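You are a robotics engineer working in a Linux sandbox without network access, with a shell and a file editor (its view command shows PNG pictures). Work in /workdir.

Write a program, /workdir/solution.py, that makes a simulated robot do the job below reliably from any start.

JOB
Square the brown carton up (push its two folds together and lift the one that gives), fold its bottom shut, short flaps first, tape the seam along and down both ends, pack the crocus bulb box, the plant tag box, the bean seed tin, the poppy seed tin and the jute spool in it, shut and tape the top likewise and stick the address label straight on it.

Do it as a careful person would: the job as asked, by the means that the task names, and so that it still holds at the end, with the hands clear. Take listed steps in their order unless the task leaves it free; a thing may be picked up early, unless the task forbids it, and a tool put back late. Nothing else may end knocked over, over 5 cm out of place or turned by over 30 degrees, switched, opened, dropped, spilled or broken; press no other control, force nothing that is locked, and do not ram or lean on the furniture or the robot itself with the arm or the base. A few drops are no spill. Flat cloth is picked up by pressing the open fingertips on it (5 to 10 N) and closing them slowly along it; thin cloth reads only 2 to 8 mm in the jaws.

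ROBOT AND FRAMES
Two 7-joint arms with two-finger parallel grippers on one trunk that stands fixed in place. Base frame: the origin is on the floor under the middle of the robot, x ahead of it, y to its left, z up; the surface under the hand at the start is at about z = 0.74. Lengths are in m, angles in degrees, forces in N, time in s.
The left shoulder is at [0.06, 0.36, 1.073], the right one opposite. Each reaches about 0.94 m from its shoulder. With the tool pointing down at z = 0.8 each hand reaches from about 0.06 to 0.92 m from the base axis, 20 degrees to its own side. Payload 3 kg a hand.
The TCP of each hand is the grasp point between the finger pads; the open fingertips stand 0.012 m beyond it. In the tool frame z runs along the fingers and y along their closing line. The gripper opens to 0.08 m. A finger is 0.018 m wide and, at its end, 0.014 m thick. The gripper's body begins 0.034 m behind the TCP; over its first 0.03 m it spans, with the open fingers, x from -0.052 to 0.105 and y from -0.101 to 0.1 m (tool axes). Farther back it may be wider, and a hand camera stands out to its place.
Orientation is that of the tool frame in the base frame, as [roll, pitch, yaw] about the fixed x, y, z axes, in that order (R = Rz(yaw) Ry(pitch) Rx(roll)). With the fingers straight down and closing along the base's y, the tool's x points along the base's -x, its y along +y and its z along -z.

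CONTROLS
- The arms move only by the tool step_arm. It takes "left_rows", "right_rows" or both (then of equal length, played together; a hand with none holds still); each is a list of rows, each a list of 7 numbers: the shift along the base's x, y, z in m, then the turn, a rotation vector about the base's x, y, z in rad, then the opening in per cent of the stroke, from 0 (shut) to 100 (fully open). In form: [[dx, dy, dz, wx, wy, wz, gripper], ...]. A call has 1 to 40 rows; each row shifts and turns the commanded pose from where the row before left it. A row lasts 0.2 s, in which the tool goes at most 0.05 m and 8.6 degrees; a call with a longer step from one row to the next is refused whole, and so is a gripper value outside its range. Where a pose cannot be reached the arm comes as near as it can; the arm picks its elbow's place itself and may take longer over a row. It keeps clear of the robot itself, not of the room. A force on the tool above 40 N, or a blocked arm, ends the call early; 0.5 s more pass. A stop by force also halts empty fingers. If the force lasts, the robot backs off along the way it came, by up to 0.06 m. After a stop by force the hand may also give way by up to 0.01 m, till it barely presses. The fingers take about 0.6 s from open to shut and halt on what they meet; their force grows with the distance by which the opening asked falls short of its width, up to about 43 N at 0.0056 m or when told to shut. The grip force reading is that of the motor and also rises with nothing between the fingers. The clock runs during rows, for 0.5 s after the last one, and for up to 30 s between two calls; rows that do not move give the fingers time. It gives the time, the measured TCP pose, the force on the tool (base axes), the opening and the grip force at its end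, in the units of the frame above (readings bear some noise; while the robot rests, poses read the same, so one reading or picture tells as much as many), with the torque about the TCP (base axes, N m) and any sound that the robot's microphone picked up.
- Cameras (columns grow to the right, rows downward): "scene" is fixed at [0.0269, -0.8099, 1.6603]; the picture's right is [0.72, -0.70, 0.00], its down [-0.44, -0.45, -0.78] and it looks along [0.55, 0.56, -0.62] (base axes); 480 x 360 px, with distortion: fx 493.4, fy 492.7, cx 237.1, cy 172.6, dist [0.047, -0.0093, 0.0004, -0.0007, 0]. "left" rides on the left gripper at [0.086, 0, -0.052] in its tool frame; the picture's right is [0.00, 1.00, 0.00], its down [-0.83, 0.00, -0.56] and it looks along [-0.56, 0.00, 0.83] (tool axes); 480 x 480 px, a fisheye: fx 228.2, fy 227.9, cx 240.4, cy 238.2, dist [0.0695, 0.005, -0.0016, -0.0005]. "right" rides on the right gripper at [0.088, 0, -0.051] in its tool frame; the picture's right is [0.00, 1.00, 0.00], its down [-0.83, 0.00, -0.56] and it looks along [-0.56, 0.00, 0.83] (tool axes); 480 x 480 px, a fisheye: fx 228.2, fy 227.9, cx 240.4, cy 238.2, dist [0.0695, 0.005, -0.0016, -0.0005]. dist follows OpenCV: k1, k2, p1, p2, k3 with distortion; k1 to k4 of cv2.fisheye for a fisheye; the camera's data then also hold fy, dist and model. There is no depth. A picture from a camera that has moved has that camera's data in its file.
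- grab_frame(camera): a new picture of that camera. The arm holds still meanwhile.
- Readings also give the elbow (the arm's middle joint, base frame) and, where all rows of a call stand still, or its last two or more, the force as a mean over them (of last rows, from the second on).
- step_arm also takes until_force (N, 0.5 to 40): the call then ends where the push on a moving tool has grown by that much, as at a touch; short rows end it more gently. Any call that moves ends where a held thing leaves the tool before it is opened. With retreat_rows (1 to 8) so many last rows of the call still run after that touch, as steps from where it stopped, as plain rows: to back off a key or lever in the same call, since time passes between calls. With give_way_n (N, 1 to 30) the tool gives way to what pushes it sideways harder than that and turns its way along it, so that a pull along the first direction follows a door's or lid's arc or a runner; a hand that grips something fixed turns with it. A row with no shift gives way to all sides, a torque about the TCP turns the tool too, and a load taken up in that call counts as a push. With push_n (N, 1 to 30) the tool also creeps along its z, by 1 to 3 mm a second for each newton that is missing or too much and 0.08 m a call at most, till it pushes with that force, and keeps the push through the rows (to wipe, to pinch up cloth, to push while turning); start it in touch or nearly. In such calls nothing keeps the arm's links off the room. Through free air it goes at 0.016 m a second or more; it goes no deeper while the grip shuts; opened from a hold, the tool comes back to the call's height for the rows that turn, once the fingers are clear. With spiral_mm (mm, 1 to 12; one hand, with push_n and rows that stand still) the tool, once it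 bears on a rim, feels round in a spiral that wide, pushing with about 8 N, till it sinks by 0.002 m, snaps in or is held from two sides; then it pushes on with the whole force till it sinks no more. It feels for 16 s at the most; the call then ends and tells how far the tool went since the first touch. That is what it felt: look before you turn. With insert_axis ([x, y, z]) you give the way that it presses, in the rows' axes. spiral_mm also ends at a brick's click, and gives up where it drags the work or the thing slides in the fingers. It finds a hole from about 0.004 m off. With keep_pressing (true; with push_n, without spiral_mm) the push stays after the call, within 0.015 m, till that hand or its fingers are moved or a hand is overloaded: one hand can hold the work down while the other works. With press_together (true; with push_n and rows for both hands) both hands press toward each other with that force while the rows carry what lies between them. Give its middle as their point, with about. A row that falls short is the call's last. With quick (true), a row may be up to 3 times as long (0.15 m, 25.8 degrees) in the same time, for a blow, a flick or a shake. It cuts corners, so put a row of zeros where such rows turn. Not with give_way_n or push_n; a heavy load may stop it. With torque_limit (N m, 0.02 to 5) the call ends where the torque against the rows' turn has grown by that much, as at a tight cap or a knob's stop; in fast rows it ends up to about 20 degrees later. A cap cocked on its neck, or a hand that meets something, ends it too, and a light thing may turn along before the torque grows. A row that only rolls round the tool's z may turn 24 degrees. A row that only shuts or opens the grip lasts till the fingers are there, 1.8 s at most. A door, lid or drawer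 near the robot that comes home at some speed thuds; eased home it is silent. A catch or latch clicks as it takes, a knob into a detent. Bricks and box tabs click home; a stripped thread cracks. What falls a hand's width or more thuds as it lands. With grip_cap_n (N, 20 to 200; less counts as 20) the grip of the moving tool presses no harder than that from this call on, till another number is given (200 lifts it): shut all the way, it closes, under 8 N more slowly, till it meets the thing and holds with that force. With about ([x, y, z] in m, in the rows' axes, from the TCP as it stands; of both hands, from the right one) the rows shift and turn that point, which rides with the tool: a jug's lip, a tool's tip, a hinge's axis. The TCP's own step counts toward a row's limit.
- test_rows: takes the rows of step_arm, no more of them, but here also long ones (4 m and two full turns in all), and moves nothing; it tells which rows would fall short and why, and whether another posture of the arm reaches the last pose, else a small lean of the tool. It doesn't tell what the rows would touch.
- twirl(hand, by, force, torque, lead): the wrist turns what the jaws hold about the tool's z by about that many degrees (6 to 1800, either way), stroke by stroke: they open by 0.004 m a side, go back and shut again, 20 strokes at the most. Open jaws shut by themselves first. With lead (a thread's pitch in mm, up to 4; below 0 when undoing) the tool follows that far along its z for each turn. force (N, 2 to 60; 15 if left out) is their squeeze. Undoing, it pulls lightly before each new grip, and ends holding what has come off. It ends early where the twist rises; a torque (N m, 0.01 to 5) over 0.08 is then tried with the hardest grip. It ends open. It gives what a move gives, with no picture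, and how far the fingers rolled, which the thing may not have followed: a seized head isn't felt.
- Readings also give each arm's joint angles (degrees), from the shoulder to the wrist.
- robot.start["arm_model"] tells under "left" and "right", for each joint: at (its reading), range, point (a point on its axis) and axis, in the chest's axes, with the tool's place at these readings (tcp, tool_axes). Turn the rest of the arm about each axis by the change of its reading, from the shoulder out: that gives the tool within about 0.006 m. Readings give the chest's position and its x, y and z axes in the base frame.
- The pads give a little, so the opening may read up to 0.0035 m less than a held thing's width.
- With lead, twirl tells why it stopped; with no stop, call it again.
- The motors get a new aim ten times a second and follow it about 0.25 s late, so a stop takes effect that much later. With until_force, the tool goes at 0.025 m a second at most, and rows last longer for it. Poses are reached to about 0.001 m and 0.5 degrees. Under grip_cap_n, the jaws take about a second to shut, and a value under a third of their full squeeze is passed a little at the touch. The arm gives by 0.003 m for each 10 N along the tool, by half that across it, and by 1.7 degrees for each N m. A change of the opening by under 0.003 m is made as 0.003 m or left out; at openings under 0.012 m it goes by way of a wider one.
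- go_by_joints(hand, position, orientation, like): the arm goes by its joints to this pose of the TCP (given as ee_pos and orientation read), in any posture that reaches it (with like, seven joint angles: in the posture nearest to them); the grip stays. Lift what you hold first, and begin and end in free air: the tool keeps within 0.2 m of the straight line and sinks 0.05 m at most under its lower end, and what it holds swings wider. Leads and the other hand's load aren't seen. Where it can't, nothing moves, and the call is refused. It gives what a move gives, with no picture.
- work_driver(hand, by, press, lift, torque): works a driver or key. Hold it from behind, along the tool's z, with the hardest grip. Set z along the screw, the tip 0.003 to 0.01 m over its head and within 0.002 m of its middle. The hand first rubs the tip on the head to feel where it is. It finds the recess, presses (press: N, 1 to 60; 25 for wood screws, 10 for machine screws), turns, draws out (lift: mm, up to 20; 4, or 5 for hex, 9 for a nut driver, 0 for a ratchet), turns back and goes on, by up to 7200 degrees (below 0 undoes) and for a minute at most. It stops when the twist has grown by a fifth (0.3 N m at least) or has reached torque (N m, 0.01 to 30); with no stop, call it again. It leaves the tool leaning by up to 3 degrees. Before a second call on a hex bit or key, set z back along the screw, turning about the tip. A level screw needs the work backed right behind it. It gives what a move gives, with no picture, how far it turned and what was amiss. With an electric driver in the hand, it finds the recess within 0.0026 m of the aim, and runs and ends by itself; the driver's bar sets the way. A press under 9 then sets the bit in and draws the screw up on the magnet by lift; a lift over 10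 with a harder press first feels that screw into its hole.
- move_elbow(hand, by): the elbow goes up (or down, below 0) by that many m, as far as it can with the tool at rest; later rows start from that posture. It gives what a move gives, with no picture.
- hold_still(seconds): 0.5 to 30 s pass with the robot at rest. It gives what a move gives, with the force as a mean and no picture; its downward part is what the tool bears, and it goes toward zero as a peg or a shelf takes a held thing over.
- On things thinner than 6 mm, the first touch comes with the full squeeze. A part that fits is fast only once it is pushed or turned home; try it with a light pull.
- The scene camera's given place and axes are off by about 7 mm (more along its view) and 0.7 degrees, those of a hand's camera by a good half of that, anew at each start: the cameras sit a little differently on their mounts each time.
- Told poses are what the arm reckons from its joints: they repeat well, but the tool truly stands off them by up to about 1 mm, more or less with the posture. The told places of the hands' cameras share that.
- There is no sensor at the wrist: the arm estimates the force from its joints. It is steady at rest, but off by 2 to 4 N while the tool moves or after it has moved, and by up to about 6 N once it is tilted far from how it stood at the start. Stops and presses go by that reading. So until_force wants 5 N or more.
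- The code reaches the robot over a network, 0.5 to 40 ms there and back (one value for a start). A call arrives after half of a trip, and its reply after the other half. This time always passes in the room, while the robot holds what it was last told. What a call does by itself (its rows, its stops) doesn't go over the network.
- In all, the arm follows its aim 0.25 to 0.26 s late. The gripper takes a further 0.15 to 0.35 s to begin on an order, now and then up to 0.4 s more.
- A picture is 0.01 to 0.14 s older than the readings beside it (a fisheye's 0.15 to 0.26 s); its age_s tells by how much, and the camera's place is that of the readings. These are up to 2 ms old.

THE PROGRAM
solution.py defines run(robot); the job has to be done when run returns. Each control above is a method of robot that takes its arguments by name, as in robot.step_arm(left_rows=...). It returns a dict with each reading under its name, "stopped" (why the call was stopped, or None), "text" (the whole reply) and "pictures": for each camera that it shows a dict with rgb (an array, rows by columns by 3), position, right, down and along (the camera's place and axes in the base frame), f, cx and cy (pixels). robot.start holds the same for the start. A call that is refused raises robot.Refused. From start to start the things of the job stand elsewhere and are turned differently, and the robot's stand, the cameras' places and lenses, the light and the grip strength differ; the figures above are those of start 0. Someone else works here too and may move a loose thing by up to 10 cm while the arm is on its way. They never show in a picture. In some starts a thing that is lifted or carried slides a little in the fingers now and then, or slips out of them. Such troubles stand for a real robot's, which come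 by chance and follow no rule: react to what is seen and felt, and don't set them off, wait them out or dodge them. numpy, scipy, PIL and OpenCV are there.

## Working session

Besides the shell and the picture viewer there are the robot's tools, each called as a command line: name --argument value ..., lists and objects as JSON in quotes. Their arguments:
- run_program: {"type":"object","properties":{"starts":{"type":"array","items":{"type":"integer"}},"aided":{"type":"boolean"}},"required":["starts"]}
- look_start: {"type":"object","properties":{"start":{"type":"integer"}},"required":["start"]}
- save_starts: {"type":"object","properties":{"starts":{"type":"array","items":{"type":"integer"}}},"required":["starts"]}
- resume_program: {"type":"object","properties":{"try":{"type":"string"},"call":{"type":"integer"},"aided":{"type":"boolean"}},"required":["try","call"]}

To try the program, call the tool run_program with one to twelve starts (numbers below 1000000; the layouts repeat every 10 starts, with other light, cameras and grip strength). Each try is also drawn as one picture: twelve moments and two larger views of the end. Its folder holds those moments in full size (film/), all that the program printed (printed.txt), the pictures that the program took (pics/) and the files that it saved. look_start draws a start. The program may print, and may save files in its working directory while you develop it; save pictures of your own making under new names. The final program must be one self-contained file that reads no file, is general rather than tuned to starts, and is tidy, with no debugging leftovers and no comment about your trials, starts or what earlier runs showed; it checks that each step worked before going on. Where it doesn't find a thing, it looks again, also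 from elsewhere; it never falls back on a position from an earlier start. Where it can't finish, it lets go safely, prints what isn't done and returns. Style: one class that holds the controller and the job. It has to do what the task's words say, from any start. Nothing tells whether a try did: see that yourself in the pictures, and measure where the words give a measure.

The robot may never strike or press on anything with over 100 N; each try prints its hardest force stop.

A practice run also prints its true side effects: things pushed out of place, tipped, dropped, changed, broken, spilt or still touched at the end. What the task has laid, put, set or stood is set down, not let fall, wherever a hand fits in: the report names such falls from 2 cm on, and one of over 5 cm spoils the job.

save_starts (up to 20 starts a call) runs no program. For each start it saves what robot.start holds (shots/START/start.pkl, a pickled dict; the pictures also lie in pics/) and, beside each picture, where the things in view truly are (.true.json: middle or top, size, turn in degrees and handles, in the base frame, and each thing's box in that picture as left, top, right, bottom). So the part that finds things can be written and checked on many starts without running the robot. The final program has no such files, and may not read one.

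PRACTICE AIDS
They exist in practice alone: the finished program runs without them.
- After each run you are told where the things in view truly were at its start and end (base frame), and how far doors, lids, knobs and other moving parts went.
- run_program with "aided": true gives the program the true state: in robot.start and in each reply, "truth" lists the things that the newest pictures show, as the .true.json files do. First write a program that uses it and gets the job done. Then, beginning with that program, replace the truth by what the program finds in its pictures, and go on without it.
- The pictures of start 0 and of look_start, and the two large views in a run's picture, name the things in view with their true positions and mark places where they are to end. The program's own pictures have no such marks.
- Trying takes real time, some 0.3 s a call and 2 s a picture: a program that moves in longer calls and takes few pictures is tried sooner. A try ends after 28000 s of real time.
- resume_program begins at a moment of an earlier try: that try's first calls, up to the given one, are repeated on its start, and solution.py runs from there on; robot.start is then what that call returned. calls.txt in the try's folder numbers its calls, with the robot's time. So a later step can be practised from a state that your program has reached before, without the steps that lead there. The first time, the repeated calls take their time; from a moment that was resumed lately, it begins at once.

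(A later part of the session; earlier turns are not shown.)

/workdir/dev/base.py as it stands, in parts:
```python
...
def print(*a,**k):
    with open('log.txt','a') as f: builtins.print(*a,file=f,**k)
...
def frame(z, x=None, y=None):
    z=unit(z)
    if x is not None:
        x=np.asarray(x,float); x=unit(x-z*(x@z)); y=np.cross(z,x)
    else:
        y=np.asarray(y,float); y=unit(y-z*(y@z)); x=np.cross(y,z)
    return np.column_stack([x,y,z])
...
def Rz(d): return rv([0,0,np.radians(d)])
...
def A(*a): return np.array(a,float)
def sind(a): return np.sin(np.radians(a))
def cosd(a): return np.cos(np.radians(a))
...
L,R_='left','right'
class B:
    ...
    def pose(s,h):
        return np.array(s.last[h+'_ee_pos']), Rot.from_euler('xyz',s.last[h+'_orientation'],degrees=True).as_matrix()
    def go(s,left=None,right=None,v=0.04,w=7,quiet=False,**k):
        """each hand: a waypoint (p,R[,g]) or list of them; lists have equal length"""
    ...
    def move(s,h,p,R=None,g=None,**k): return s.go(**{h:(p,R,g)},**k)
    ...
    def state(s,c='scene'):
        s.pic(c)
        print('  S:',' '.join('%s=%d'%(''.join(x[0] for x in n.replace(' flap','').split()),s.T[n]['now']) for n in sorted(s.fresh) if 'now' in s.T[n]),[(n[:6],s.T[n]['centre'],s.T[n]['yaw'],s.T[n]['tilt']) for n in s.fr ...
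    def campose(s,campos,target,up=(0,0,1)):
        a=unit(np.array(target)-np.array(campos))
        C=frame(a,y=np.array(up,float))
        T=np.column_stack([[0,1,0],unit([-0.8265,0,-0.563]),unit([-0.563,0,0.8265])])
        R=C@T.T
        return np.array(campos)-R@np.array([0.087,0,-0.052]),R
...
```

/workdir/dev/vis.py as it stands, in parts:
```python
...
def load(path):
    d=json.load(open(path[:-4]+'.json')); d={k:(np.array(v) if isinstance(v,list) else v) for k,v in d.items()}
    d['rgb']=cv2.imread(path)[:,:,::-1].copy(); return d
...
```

View /workdir/v/m.png

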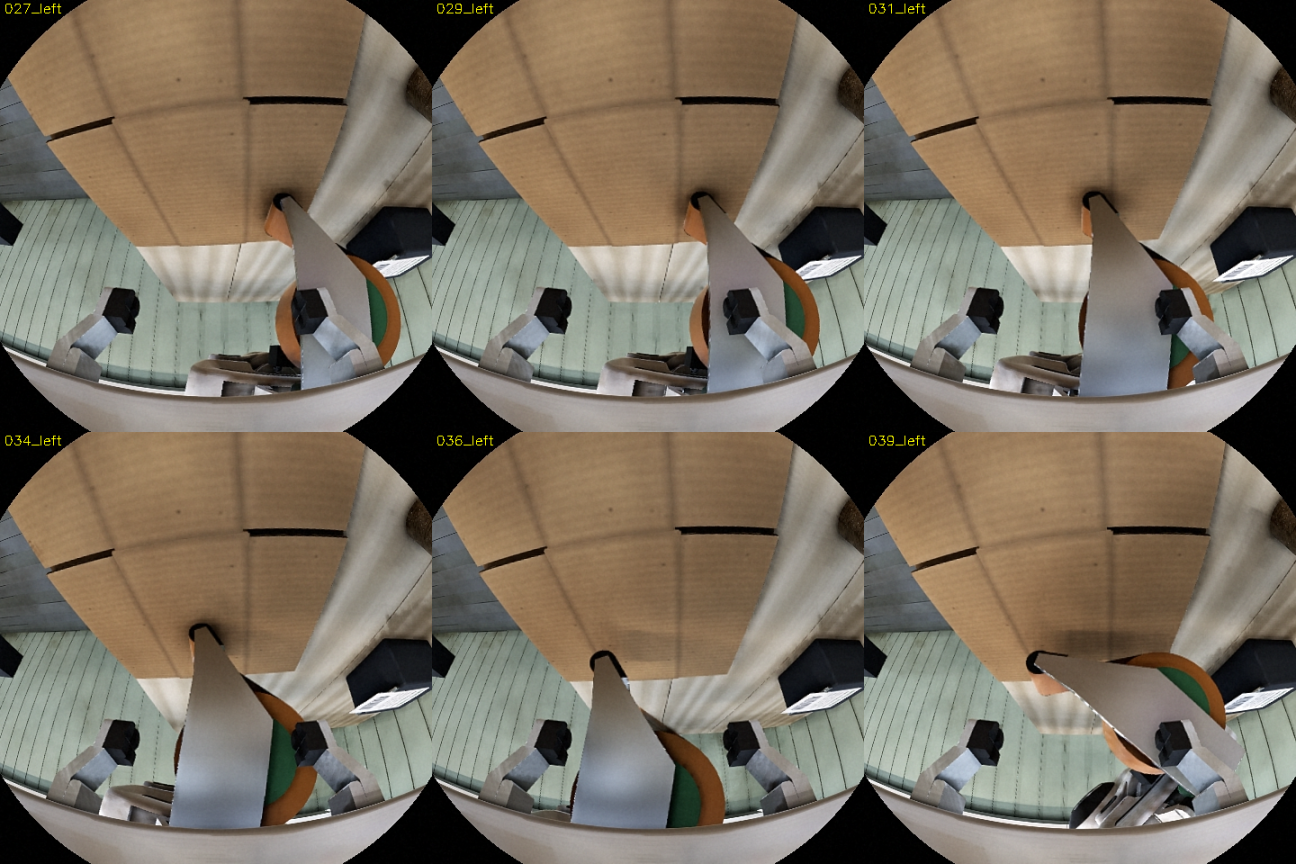

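```bash
cd /workdir; ls; cat dev/base.py; cat dev/vis.py; ls runs
```

```text
dev
pics
runs
shots
solution.py
start0
v
import numpy as np, cv2, time
from scipy.spatial.transform import Rotation as Rot

import builtins
def print(*a,**k):
    with open('log.txt','a') as f: builtins.print(*a,file=f,**k)
def unit(v):
    v=np.asarray(v,float); return v/np.linalg.norm(v)
def frame(z, x=None, y=None):
    z=unit(z)
    if x is not None:
        x=np.asarray(x,float); x=unit(x-z*(x@z)); y=np.cross(z,x)
    else:
        y=np.asarray(y,float); y=unit(y-z*(y@z)); x=np.cross(y,z)
    return np.column_stack([x,y,z])
def rv(v): return Rot.from_rotvec(v).as_matrix()
def Rz(d): return rv([0,0,np.radians(d)])
def Ry(d): return rv([0,np.radians(d),0])
def Rx(d): return rv([np.radians(d),0,0])
def A(*a): return np.array(a,float)
def sind(a): return np.sin(np.radians(a))
def cosd(a): return np.cos(np.radians(a))
DOWN=frame([0,0,-1],x=[-1,0,0])
np.set_printoptions(precision=4,suppress=True,linewidth=200)
L,R_='left','right'
class B:
    def __init__(s,robot):
        s.r=robot; s.last=robot.start; s.cmd={}; s.grip={}; s.T={}
        for h in (L,R_):
            s.cmd[h]=s.pose(h); w=s.last[h+'_grip_width']
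            s.grip[h]=0 if s.last[h+'_finger_force']>8 else min(100,max(0,w/0.08*100))
        s.note(s.last)
    def note(s,o):
        for e in o.get('truth',[]): s.T[e['name'].replace('brown carton ','')]=e
    def pose(s,h):
        return np.array(s.last[h+'_ee_pos']), Rot.from_euler('xyz',s.last[h+'_orientation'],degrees=True).as_matrix()
    def go(s,left=None,right=None,v=0.04,w=7,quiet=False,**k):
        """each hand: a waypoint (p,R[,g]) or list of them; lists have equal length"""
        W={h:([x] if isinstance(x,tuple) else list(x)) for h,x in ((L,left),(R_,right)) if x is not None}
        cur={h:s.cmd[h] for h in W}; rows={h:[] for h in W}; ends={h:[] for h in W}
        for i in range(max(len(x) for x in W.values())):
            d={}; n=1
            for h in W:
                x=W[h][min(i,len(W[h])-1)]
                p=cur[h][0] if x[0] is None else np.asarray(x[0],float); Q=cur[h][1] if len(x)<2 or x[1] is None else x[1]
                if len(x)>2 and x[2] is not None: s.grip[h]=x[2]
                r=Rot.from_matrix(Q@cur[h][1].T).as_rotvec(); d[h]=(p-cur[h][0],r)
                n=max(n,int(np.ceil(max(np.linalg.norm(d[h][0])/v,np.degrees(np.linalg.norm(r))/w)-1e-6)))
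            for h in W:
                for j in range(n):
                    rows[h].append([float(x) for x in (*(d[h][0]/n),*(d[h][1]/n),s.grip[h])])
                    cur[h]=(cur[h][0]+d[h][0]/n,rv(d[h][1]/n)@cur[h][1]); ends[h].append(cur[h])
        N=len(next(iter(rows.values())))
        for i in range(0,N,40):
            o=s.last=s.r.step_arm(**{h+'_rows':rows[h][i:i+40] for h in W},**k); s.note(o)
            for h in W: s.cmd[h]=ends[h][min(i+39,N-1)]
            want=dict(s.cmd)
            extra=[l for l in o['text'].split('\n') if not any(l.startswith(x) for x in ('time','left_','right_','chest','left joints','right joints'))]
            if extra: print('   !!',extra)
            if o['stopped'] or 'push_n' in k or 'give_way_n' in k:
                for h in W: s.cmd[h]=s.pose(h)
            if o['stopped']: break
        if not quiet:
          for h in W:
            q,Q=s.pose(h); p,Rr=want[h]
            print(h[0],'t',o['time'],q,'e',np.round((q-p)*1000,1),round(np.degrees(Rot.from_matrix(Q@Rr.T).magnitude()),1),'F',o[h+'_contact_force'],'w',o[h+'_grip_width'],[round(x) for x in o[h+'_joint angles']])
        return o
    def move(s,h,p,R=None,g=None,**k): return s.go(**{h:(p,R,g)},**k)
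    def rel(s,h,d,**k): return s.move(h,s.cmd[h][0]+d,**k)
    def pic(s,c):
        o=s.r.grab_frame(camera=c); s.note(o); s.fresh=[e['name'].replace('brown carton ','') for e in o.get('truth',[])]; return o['pictures'][c]
    def state(s,c='scene'):
        s.pic(c)
        print('  S:',' '.join('%s=%d'%(''.join(x[0] for x in n.replace(' flap','').split()),s.T[n]['now']) for n in sorted(s.fresh) if 'now' in s.T[n]),[(n[:6],s.T[n]['centre'],s.T[n]['yaw'],s.T[n]['tilt']) for n in s.fresh if n in('brown carton','green tape gun')])
    def campose(s,campos,target,up=(0,0,1)):
        a=unit(np.array(target)-np.array(campos))
        C=frame(a,y=np.array(up,float))
        T=np.column_stack([[0,1,0],unit([-0.8265,0,-0.563]),unit([-0.563,0,0.8265])])
        R=C@T.T
        return np.array(campos)-R@np.array([0.087,0,-0.052]),R
    def look(s,h,campos,target,up=(0,0,1)):
        s.move(h,*s.campose(campos,target,up))
        return s.pic(h)
import numpy as np, cv2, json, sys, glob, os
def load(path):
    d=json.load(open(path[:-4]+'.json')); d={k:(np.array(v) if isinstance(v,list) else v) for k,v in d.items()}
    d['rgb']=cv2.imread(path)[:,:,::-1].copy(); return d
def proj(c,P):
    P=np.asarray(P,float); Q=P-c['position']
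    x,y,z=Q@c['right'],Q@c['down'],Q@c['along']
    k=c['dist']
    if c['model']=='fisheye':
        r=np.hypot(x,y); t=np.arctan2(r,z); t2=t*t
        s=t*(1+t2*(k[0]+t2*(k[1]+t2*(k[2]+t2*k[3]))))/np.maximum(r,1e-12)
        u,v=x*s,y*s
    else:
        a,b=x/z,y/z; r2=a*a+b*b; f=1+r2*(k[0]+r2*(k[1]+r2*k[4]))
        u=a*f+2*k[2]*a*b+k[3]*(r2+2*a*a); v=b*f+k[2]*(r2+2*b*b)+2*k[3]*a*b
    return np.stack([c['f']*u+c['cx'],c['fy']*v+c['cy']],-1)
def ray(c,uv):
    uv=np.asarray(uv,float); a=(uv[...,0]-c['cx'])/c['f']; b=(uv[...,1]-c['cy'])/c['fy']; k=c['dist']
    if c['model']=='fisheye':
        d=np.hypot(a,b); t=d.copy()
        for _ in range(20):
            t2=t*t; t=d/(1+t2*(k[0]+t2*(k[1]+t2*(k[2]+t2*k[3]))))
        s=np.sin(t)/np.maximum(d,1e-12); x,y,z=a*s,b*s,np.cos(t)
    else:
        x,y=a.copy(),b.copy()
        for _ in range(20):
            r2=x*x+y*y; f=1+r2*(k[0]+r2*(k[1]+r2*k[4]))
            x,y=(a-2*k[2]*x*y-k[3]*(r2+2*x*x))/f,(b-k[2]*(r2+2*y*y)-2*k[3]*x*y)/f
        z=np.ones_like(x)
    return x[...,None]*c['right']+y[...,None]*c['down']+z[...,None]*c['along']
def onz(c,uv,z):
    d=ray(c,uv); return c['position']+d*((z-c['position'][2])/d[...,2])[...,None]
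def ortho(c,o,ex,ey,w,h,res):
    X,Y=np.meshgrid((np.arange(round(w/res))+.5)*res-w/2,(np.arange(round(h/res))+.5)*res-h/2)
    P=np.array(o)+X[...,None]*np.array(ex,float)+Y[...,None]*np.array(ey,float)
    uv=proj(c,P).astype(np.float32)
    return cv2.remap(c['rgb'],uv[...,0],uv[...,1],cv2.INTER_CUBIC)
def save(n,im,s=1):
    if s!=1: im=cv2.resize(im,None,fx=s,fy=s,interpolation=cv2.INTER_CUBIC if s>1 else cv2.INTER_AREA)
    cv2.imwrite('/workdir/v/'+n+'.png',np.ascontiguousarray(im[:,:,::-1]))
def montage(ims,cols):
    H=max(i.shape[0] for i in ims); W=max(i.shape[1] for i in ims)
    rows=(len(ims)+cols-1)//cols; m=np.zeros((rows*H,cols*W,3),np.uint8)
    for k,i in enumerate(ims):
        m[k//cols*H:k//cols*H+i.shape[0],k%cols*W:k%cols*W+i.shape[1]]=i
    return m
def grid(im,x0,y0,res,step):
    im=im.copy();H,W=im.shape[:2]
    for x in np.arange(-1.5,1.5,step):
        u=int((x-x0)/res+W/2)
        if 0<=u<W: im[::3,u]=(0,255,255); cv2.putText(im,'%d'%round(x*1000),(u+2,12),0,0.45,(255,255,0),1)
    for y in np.arange(-1.5,1.5,step):
        v=int(-(y-y0)/res+H/2)
        if 0<=v<H: im[v,::3]=(0,255,255); cv2.putText(im,'%d'%round(y*1000),(2,v-2),0,0.45,(255,255,0),1)
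    return im
if __name__=='__main__':
    # vis.py run cols scale [filter...]
    run=sorted(glob.glob('/workdir/runs/%s*'%sys.argv[1]))[-1] if sys.argv[1]!='last' else sorted(glob.glob('/workdir/runs/*'),key=os.path.getmtime)[-1]
    fs=[f for f in sorted(glob.glob(run+'/pics/*.png')) if not os.path.basename(f).startswith('000')]
    if len(sys.argv)>4: fs=eval('fs[%s]'%sys.argv[4])
    ims=[]
    for f in fs:
        im=cv2.imread(f)[:,:,::-1].copy(); cv2.putText(im,os.path.basename(f)[:-4],(4,14),0,0.5,(255,255,0),1); ims.append(im)
    print(run,[os.path.basename(f)[:-4] for f in fs])
    save('m',montage(ims,int(sys.argv[2])),float(sys.argv[3]))
002_start9
003_start0
004_start0
005_start0
006_start6
007_start6
008_start6
009_start6
010_start6
011_start6
012_start6
013_start6
```

View /workdir/start0/pics/000_scene.png

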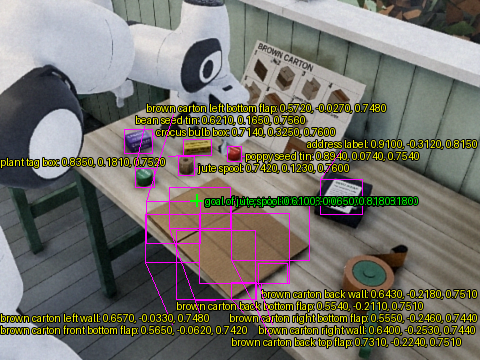

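```bash
cd /workdir; cat dev/e1.py; cat runs/013_start6/log.txt; ls shots/0 shots/0/pics; python3 -c "
import json,glob
for f in sorted(glob.glob('shots/6/pics/*scene.true.json')):
    d=json.load(open(f))
    for e in (d if isinstance(d,list) else d.get('things',d)): print(e)
"; cat dev/kin.py; ls dev
```

```text
def run(robot):
    b=B(robot); up=A(0,0,1)
    RO=A(-0.185,-0.0325,0.002)
    def gun(c,phi):
        R=frame([0,1,0],x=[-cosd(phi),0,sind(phi)]); return (A(*c)-R@RO,R)
    def F():
        o=b.last; print('     roller',b.pose(R_)[0]+b.pose(R_)[1]@RO,'tq',o['right_torque'],'ff',o['right_finger_force'])
    b.move(L,*b.campose([0.66,-0.15,0.90],[0.66,-0.33,0.77]))
    z=0.752+0.012
    b.go(right=gun([0.73,-0.33,z+0.01],80)); F()
    b.go(right=gun([0.73,-0.33,z-0.007],80),v=0.003); F()
    b.go(right=gun([0.73,-0.33,z-0.011],80),v=0.003); F(); b.state(L)
    for x in (0.71,0.67,0.64):
        b.go(right=gun([x,-0.33,z-0.011],80),v=0.005); F(); b.state(L)
    b.go(right=gun([0.62,-0.33,z+0.03],80),v=0.005); F(); b.state(L)
    for phi in (130,):
        b.go(right=gun([0.62,-0.33,z+0.03],phi),v=0.02,w=4); F(); b.state(L)
l t 20.6 [ 0.6594 -0.2477  0.8809] e [-0.6  1.8  0.2] 0.3 F [-1.4, 0.1, 0.9] w 0.08 [36, 77, 22, 28, -7, 63, -48]
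r t 22.6 [ 0.7305 -0.3325  0.9624] e [ 0.6 -0.5  0.6] 0.1 F [-0.6, 2.6, -5.1] w 0.0221 [-19, 49, 4, 84, 77, 100, 37]
     roller [ 0.7309 -0.3306  0.7746] tq [-0.09, 0.15, -0.27] ff 38.8
r t 24.3 [ 0.7302 -0.3322  0.9479] e [ 0.3 -0.2  3.1] 0.1 F [-0.9, 2.1, 4.3] w 0.0221 [-19, 50, 4, 83, 76, 100, 36]
     roller [ 0.7306 -0.33    0.7601] tq [-0.35, 0.22, -0.12] ff 38.7
r t 25.3 [ 0.7305 -0.3323  0.9478] e [ 0.6 -0.3  7. ] 0.1 F [-1.1, 1.6, 12.5] w 0.0221 [-19, 51, 4, 82, 76, 100, 36]
     roller [ 0.7306 -0.33    0.76  ] tq [-0.29, 0.37, -0.16] ff 39.1
  S: bb=0 bt=0 bw=178 fb=0 ft=0 lb=0 lt=0 lw=2 [('green ', [0.755, -0.33, 0.911], 0.0, 90)]
r t 26.6 [ 0.7113 -0.3317  0.9481] e [1.4 0.3 7.3] 1.1 F [2.7, 2.5, 12.0] w 0.0221 [-20, 48, 4, 88, 76, 100, 33]
     roller [ 0.7147 -0.3281  0.7603] tq [-0.12, -0.28, -0.22] ff 39.6
  S: bb=0 bt=0 bw=178 fb=0 ft=0 lb=0 lt=0 lw=2 [('green ', [0.736, -0.33, 0.911], 1.0, 90)]
r t 28.8 [ 0.6712 -0.3313  0.9483] e [1.3 0.7 7.5] 1.2 F [1.3, 2.9, 12.3] w 0.0221 [-20, 42, 3, 98, 75, 100, 28]
     roller [ 0.6749 -0.328   0.7605] tq [-0.04, -0.17, -0.36] ff 39.0
  S: bb=0 bt=0 bw=178 fb=0 ft=0 lb=0 lt=0 lw=2 [('green ', [0.696, -0.329, 0.912], 1.0, 90)]
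r t 30.6 [ 0.6418 -0.3318  0.9485] e [1.9 0.2 7.7] 1.2 F [2.5, 3.3, 11.8] w 0.0221 [-21, 38, 3, 104, 74, 100, 25]
     roller [ 0.6455 -0.3283  0.7607] tq [0.18, -0.17, -0.15] ff 38.7
  S: bb=0 bt=0 bw=178 fb=0 ft=0 lb=0 lt=0 lw=2 [('green ', [0.667, -0.33, 0.912], 2.0, 90)]
r t 33.9 [ 0.6196 -0.3312  0.9816] e [-0.3  0.8 -0.2] 0.1 F [-0.8, 3.0, -3.6] w 0.0221 [-22, 31, 2, 111, 74, 101, 27]
     roller [ 0.62   -0.3291  0.7938] tq [-0.26, 0.07, -0.31] ff 38.7
  S: bb=0 bt=0 bw=178 fb=0 ft=0 lb=0 lt=0 lw=2 [('green ', [0.644, -0.329, 0.945], -1.0, 90)]
r t 37.6 [ 0.7647 -0.3317  0.9147] e [ 0.9  0.3 -0.1] 0.3 F [-0.5, 2.7, -5.5] w 0.0221 [-17, 60, 3, 70, 78, 100, 89]
     roller [ 0.6211 -0.33    0.7936] tq [-0.11, -0.12, -0.49] ff 38.6
  S: bb=0 bt=0 bw=178 fb=0 ft=0 lb=0 lt=0 lw=2 [('green ', [0.752, -0.33, 0.872], -180.0, 90)]
shots/0:
pics
start.pkl

shots/0/pics:
000_left.json
000_left.png
000_left.true.json
000_right.json
000_right.png
000_right.true.json
000_scene.json
000_scene.png
000_scene.true.json
{'name': 'brown carton', 'centre': [0.626, -0.173, 0.742], 'size': [0.22, 0.101, 0.004], 'yaw': -84.0, 'tilt': 0, 'foot_top_z': [0.74, 0.743]}
{'name': 'crocus bulb box', 'centre': [0.869, -0.008, 0.76], 'size': [0.07, 0.05, 0.04], 'yaw': -49.0, 'tilt': 0, 'foot_top_z': [0.74, 0.78], 'box': [245, 133, 271, 158]}
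{'name': 'brown carton inside', 'top': [0.582, -0.178, 0.818], 'size': [0.208, 0.138], 'yaw': -84.0}
{'name': 'plant tag box', 'centre': [0.745, 0.189, 0.752], 'size': [0.085, 0.036, 0.024], 'yaw': 18.0, 'tilt': 0, 'foot_top_z': [0.74, 0.764], 'box': [179, 113, 205, 136]}
{'name': 'bean seed tin', 'centre': [0.597, 0.163, 0.756], 'size': [0.05, 0.05, 0.032], 'yaw': 68.0, 'tilt': 0, 'foot_top_z': [0.74, 0.772]}
{'name': 'poppy seed tin', 'centre': [0.841, 0.138, 0.754], 'size': [0.044, 0.044, 0.028], 'yaw': 164.0, 'tilt': 0, 'foot_top_z': [0.74, 0.768], 'box': [219, 114, 233, 130]}
{'name': 'jute spool', 'centre': [0.836, -0.171, 0.76], 'size': [0.044, 0.044, 0.04], 'yaw': 46.0, 'tilt': 0, 'foot_top_z': [0.74, 0.78], 'box': [271, 174, 288, 194]}
{'name': 'address label', 'centre': [0.922, -0.396, 0.815], 'size': [0.076, 0.114, 0.0], 'yaw': -90.0, 'tilt': 0, 'foot_top_z': [0.814, 0.816], 'box': [332, 196, 387, 235]}
{'name': 'brown carton back bottom flap', 'centre': [0.554, -0.332, 0.751], 'handles': [[0.528, -0.37, 0.751]], 'moves': 'turns', 'axis': [0.11, -0.99, 0.0], 'pivot': [0.592, -0.327, 0.751], 'now': 0.0, 'shut_open': [90.0, 0.0], 'box': [185, 238, 261, 316]}
{'name': 'brown carton front bottom flap', 'centre': [0.538, -0.183, 0.742], 'handles': [[0.504, -0.15, 0.742]], 'moves': 'turns', 'axis': [-0.11, 0.99, 0.0], 'pivot': [0.576, -0.178, 0.742], 'now': 0.0, 'shut_open': [90.0, 0.0], 'box': [155, 217, 209, 273]}
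{'name': 'brown carton left bottom flap', 'centre': [0.538, -0.147, 0.748], 'handles': [[0.511, -0.174, 0.749]], 'moves': 'turns', 'axis': [0.11, -0.99, 0.03], 'pivot': [0.576, -0.143, 0.748], 'now': 0.0, 'shut_open': [90.0, 0.0], 'box': [156, 208, 209, 251]}
{'name': 'brown carton back wall', 'centre': [0.642, -0.322, 0.751], 'moves': 'turns', 'axis': [-0.99, -0.11, 0.0], 'pivot': [0.654, -0.431, 0.749], 'now': 178.0, 'shut_open': [90.0, 0.0], 'box': [209, 218, 295, 299]}
{'name': 'brown carton left top flap', 'centre': [0.707, -0.129, 0.748], 'handles': [[0.736, -0.126, 0.748]], 'moves': 'turns', 'axis': [-0.11, 0.99, -0.03], 'pivot': [0.669, -0.133, 0.748], 'now': 0.0, 'shut_open': [90.0, 0.0], 'box': [207, 174, 260, 218]}
{'name': 'brown carton left wall', 'centre': [0.622, -0.138, 0.748], 'moves': 'turns', 'axis': [-0.99, -0.11, 0.0], 'pivot': [0.63, -0.213, 0.749], 'now': 2.0, 'shut_open': [90.0, 0.0], 'box': [187, 186, 239, 236]}
{'name': 'brown carton right wall', 'centre': [0.646, -0.357, 0.744], 'moves': 'turns', 'axis': [-0.99, -0.11, 0.0], 'pivot': [0.638, -0.282, 0.743], 'now': 2.0, 'shut_open': [90.0, 0.0], 'box': [264, 277, 293, 299]}
{'name': 'brown carton front top flap', 'centre': [0.714, -0.163, 0.742], 'handles': [[0.744, -0.16, 0.742]], 'moves': 'turns', 'axis': [0.11, -0.99, 0.0], 'pivot': [0.676, -0.167, 0.742], 'now': 0.0, 'shut_open': [90.0, 0.0], 'box': [230, 175, 260, 218]}
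import numpy as np, pickle
from scipy.spatial.transform import Rotation as Rot
S=pickle.load(open('/workdir/shots/0/start.pkl','rb'))
def rod(a,t):
    K=np.array([[0,-a[2],a[1]],[a[2],0,-a[0]],[-a[1],a[0],0]]); return np.eye(3)+np.sin(t)*K+(1-np.cos(t))*K@K
class Arm:
    def __init__(s,h,S=S):
        m=S['arm_model'][h]; c=np.array(S['chest position'])
        s.at=np.radians(m['at']); s.rng=np.radians(m['range']); s.pt=np.array(m['point'])+c
        s.ax=np.array(m['axis']); s.ax/=np.linalg.norm(s.ax,axis=1)[:,None]
        s.tcp=np.array(m['tcp'])+c; s.R=Rot.from_matrix(np.array(m['tool_axes']).T).as_matrix()
    def fk(s,q):
        R=np.eye(3); t=np.zeros(3); P=[];Ax=[]
        for i in range(7):
            P.append(R@s.pt[i]+t); Ax.append(R@s.ax[i])
            Q=rod(s.ax[i],q[i]-s.at[i]); t=t+R@(s.pt[i]-Q@s.pt[i]); R=R@Q
        return R@s.tcp+t,R@s.R,np.array(P),np.array(Ax)
    def ik(s,p,R,q,pull=0.05,it=60,pref=None):
        q=np.array(q,float); mid=s.rng.mean(1) if pref is None else pref; half=(s.rng[:,1]-s.rng[:,0])/2
        for k in range(it):
            t,Q,P,Ax=s.fk(q); e=np.r_[p-t,0.3*Rot.from_matrix(R@Q.T).as_rotvec()]
            J=np.vstack([np.cross(Ax,t-P).T,0.3*Ax.T])
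            Ji=J.T@np.linalg.inv(J@J.T+1e-4*np.eye(6))
            g=-((q-s.rng.mean(1))/half)**5/half
            dq=Ji@e+(pull if k<it*0.7 else 0)*(np.eye(7)-np.linalg.pinv(J)@J)@g
            dq*=min(1,0.2/(np.abs(dq).max()+1e-12)); q=np.clip(q+dq,s.rng[:,0],s.rng[:,1])
            if pull==0 and np.linalg.norm(e)<1e-5: break
        return q,np.linalg.norm(e)
    def sols(s,p,R,n=30,seed=0):
        rg=np.random.default_rng(seed); out=[]
        for _ in range(n):
            q,e=s.ik(p,R,s.at+rg.normal(size=7)*[.5,.3,.5,.3,1.5,.7,1.5],pull=1.0,it=100)
            if e<1e-3:
                m=np.degrees(np.minimum(q-s.rng[:,0],s.rng[:,1]-q).min())
                if not any(np.abs(np.degrees(q)-o[1]).max()<35 for o in out): out.append((round(m),np.round(np.degrees(q)).astype(int),np.round(s.fk(q)[2][3],2)))
        return sorted(out,key=lambda x:-x[0])
if __name__=='__main__':
    a=Arm('right')
    print(a.fk(np.radians([21, 7, -2, 123, 72, 56, -119]))[:2])
    print(a.fk(np.radians([-6, 40, -2, 113, 2, 27, -105]))[:2])
    import sys; sys.path.insert(0,'/workdir/dev')
    from base import frame,A,cosd,sind
    for y,z,phi in [(-0.25,1.05,100),(-0.1,1.1,80),(0.15,1.0,35),(0.1,0.95,55)]:
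        R=frame([1,0,0],x=[0,cosd(phi),sind(phi)])
        print(y,z,phi)
        for o in a.sols(A(0.65,y,z),R): print('   ',o)
base.py
e1.py
kin.py
vis.py
```

```bash
cd /workdir; python3 dev/vis.py 013 3 1; ls v
```

```text
/workdir/runs/013_start6 ['021_left', '027_left', '029_left', '031_left', '034_left', '036_left', '039_left']
a.png
all_left.png
all_right.png
all_scene.png
b.png
m.png
r0.png
s0.png
```

View /workdir/v/m.png

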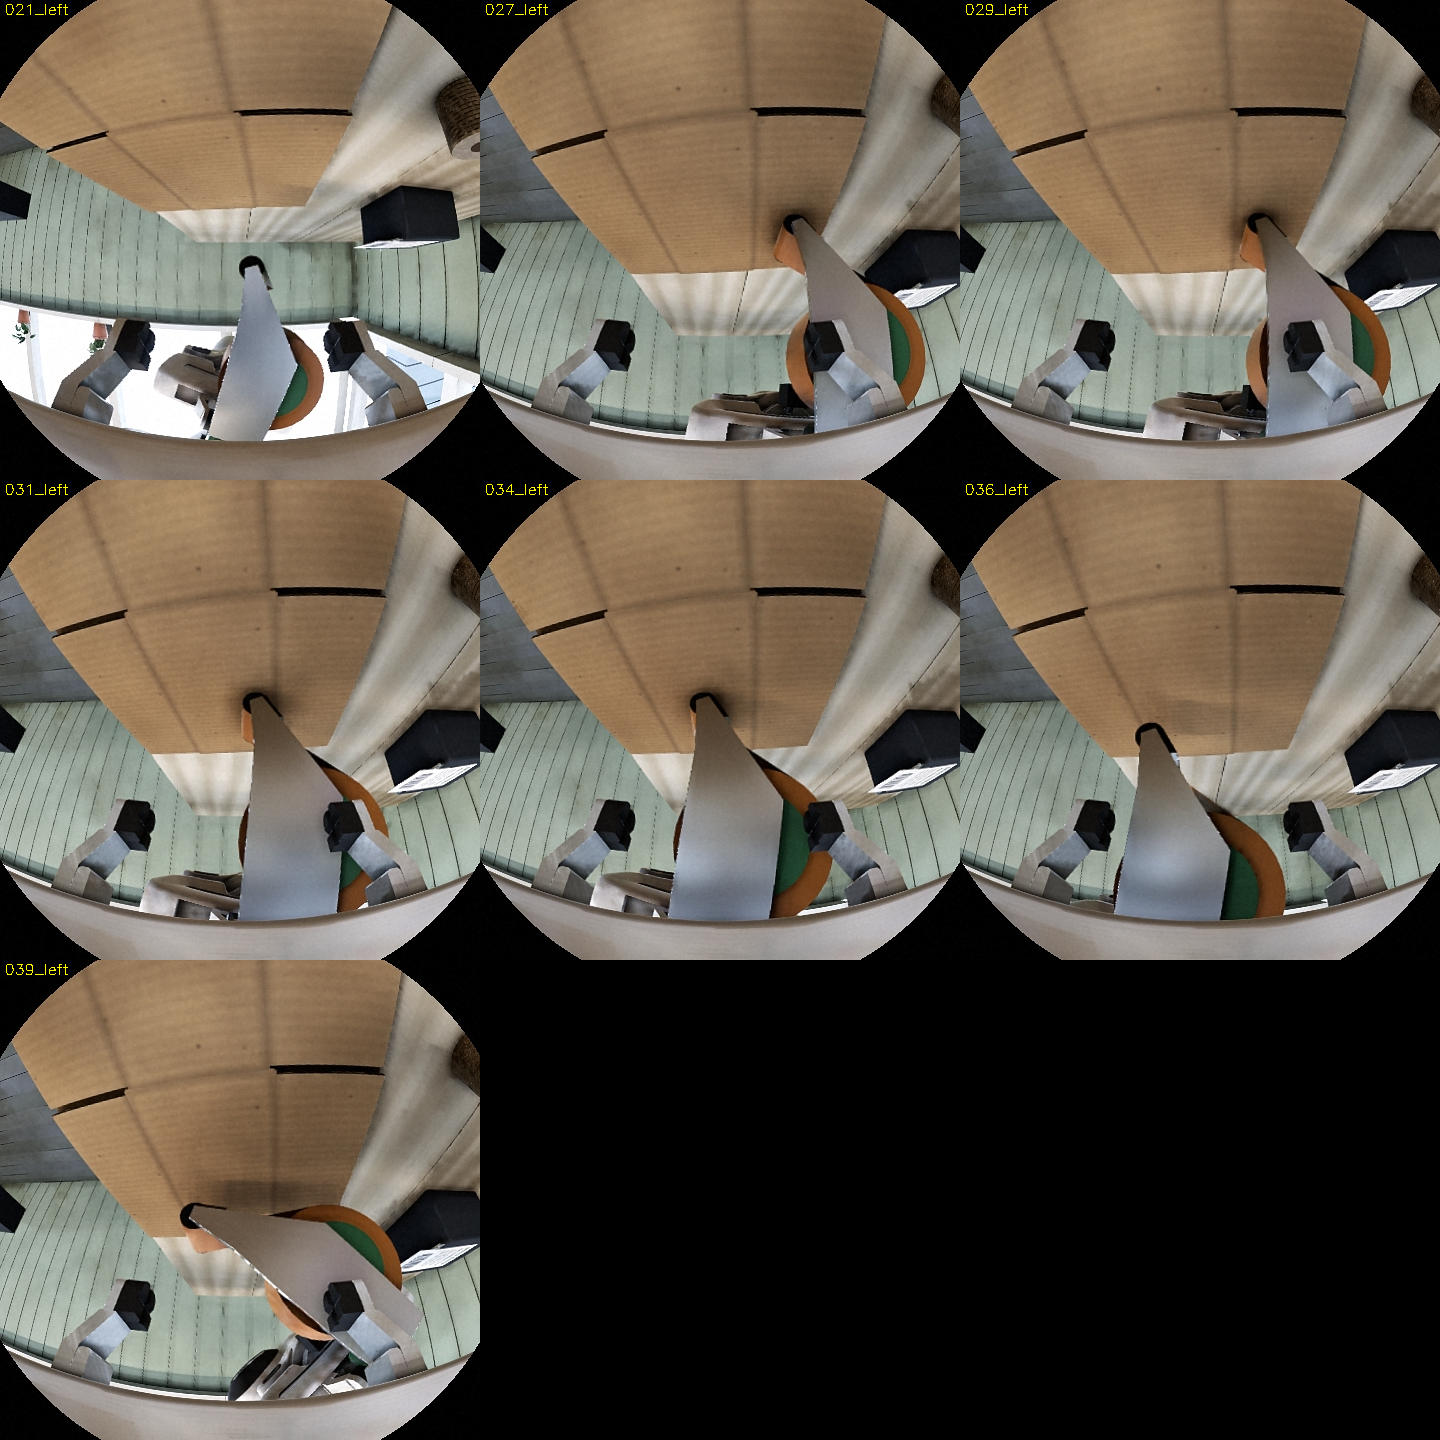

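```bash
cd /workdir; cat > dev/e1.py <<'EOF'
def run(robot):
    b=B(robot); up=A(0,0,1)
    RO=A(-0.185,-0.0325,0.002)
    def gun(c,phi):
        R=Rz(6)@frame([0,1,0],x=[-cosd(phi),0,sind(phi)]); return (A(*c)-R@RO,R)
    def F():
        o=b.last; print('     roller',b.pose(R_)[0]+b.pose(R_)[1]@RO,'tq',o['right_torque'],'ff',o['right_finger_force'])
    b.move(L,*b.campose([0.62,0.06,0.93],[0.62,-0.138,0.75],up=(0,0,-1)))
    z=0.749+0.012
    P=lambda s,dz: A(0.622,-0.138,z+dz)+s*A(cosd(6),sind(6),0)
    b.go(right=gun(P(0.02,0.03),45)); F()
    b.go(right=gun(P(0.02,-0.008),45),v=0.003); F(); b.state(L)
    for s in (-0.01,-0.04,-0.08):
        b.go(right=gun(P(s,-0.008),45),v=0.005); F(); b.state(L)
    b.go(right=gun(P(-0.08,0.03),45),v=0.005); F(); b.state(L)
    b.go(right=gun(P(-0.12,0.1),45),v=0.02); F(); b.state(L)
EOF
cat dev/base.py dev/e1.py > solution.py
```

```text
(no output)
```

resume_program --try "011_start6" --call 16 --aided true

```text
start 6: the program ran to its end; ended at 38 s after 14 calls; force stops 0; side effects: sp gun is still touched; picture: runs/014_start6/film.png
truly, at the start (base frame, m): brown carton middle [0.626, -0.173, 0.742], turned -84.0 degrees; crocus bulb box middle [0.869, -0.008, 0.76], turned -49.0 degrees; brown carton inside top [0.582, -0.178, 0.818], turned -84.0 degrees; plant tag box middle [0.745, 0.189, 0.752], turned 18.0 degrees; bean seed tin middle [0.597, 0.163, 0.756], turned 68.0 degrees; poppy seed tin middle [0.841, 0.138, 0.754], turned 164.0 degrees; jute spool middle [0.836, -0.171, 0.76], turned 46.0 degrees; address label middle [0.922, -0.396, 0.815], turned -90.0 degrees; brown carton back bottom flap middle [0.554, -0.332, 0.751], turned to 0.0 degrees (shut 90.0, open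 0.0); brown carton front bottom flap middle [0.538, -0.183, 0.742], turned to 0.0 degrees (shut 90.0, open 0.0); brown carton left bottom flap middle [0.538, -0.147, 0.748], turned to 0.0 degrees (shut 90.0, open 0.0); brown carton back wall middle [0.642, -0.322, 0.751], turned to 178.0 degrees (shut 90.0, open 0.0); brown carton left top flap middle [0.707, -0.129, 0.748], turned to 0.0 degrees (shut 90.0, open 0.0); brown carton left wall middle [0.622, -0.138, 0.748], turned to 2.0 degrees (shut 90.0, open 0.0); brown carton right wall middle [0.646, -0.357, 0.744], turned to 2.0 degrees (shut 90.0, open 0.0); brown carton front top flap middle [0.714, -0.163, 0.742], turned to 0.0 degrees (shut 90.0, open 0.0)
truly, at the end (base frame, m): brown carton middle [0.626, -0.173, 0.742], turned -84.0 degrees; crocus bulb box middle [0.869, -0.008, 0.76], turned -49.0 degrees; brown carton inside top [0.582, -0.178, 0.818], turned -84.0 degrees; plant tag box middle [0.745, 0.189, 0.752], turned 18.0 degrees; bean seed tin middle [0.597, 0.163, 0.756], turned 68.0 degrees; poppy seed tin middle [0.841, 0.138, 0.754], turned 164.0 degrees; jute spool middle [0.836, -0.171, 0.76], turned 46.0 degrees; address label middle [0.922, -0.396, 0.815], turned -90.0 degrees; green tape gun middle [0.435, -0.157, 0.998], turned 6.0 degrees; brown carton left wall middle [0.622, -0.138, 0.748], turned to 2.0 degrees (shut 90.0, open 0.0); brown carton left top flap middle [0.707, -0.129, 0.748], turned to 0.0 degrees (shut 90.0, open 0.0); brown carton left bottom flap middle [0.538, -0.147, 0.748], turned to 0.4 degrees (shut 90.0, open 0.0); brown carton front top flap middle [0.714, -0.163, 0.742], turned to 0.0 degrees (shut 90.0, open 0.0); brown carton front bottom flap middle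 [0.538, -0.183, 0.742], turned to -0.0 degrees (shut 90.0, open 0.0); brown carton back wall middle [0.642, -0.322, 0.751], turned to 178.0 degrees (shut 90.0, open 0.0); brown carton back top flap middle [0.731, -0.312, 0.751], turned to 0.0 degrees (shut 90.0, open 0.0)
truly, parts that move: brown carton back bottom flap turns from 90 (shut) to 0 (open) degrees: 0 at the start, 0 to 0 on the way, 0 at the end; brown carton front bottom flap turns from 90 (shut) to 0 (open) degrees: 0 at the start, 0 to 0 on the way, -0 at the end; brown carton left bottom flap turns from 90 (shut) to 0 (open) degrees: 0 at the start, 0 to 0.4 on the way, 0.4 at the end; brown carton back wall turns from 90 (shut) to 0 (open) degrees: 178 at the start, 178 to 178 on the way, 178 at the end; brown carton left top flap turns from 90 (shut) to 0 (open) degrees: 0 at the start, 0 to 0 on the way, 0 at the end; brown carton left wall turns from 90 (shut) to 0 (open) degrees: 2 at the start, 2 to 2 on the way, 2 at the end; brown carton right wall turns from 90 (shut) to 0 (open) degrees: 2 at the start, 2 to 2 on the way, 2 at the end; brown carton front top flap turns from 90 (shut) to 0 (open) degrees: 0 at the start, 0 to 0 on the way, 0 at the end
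```

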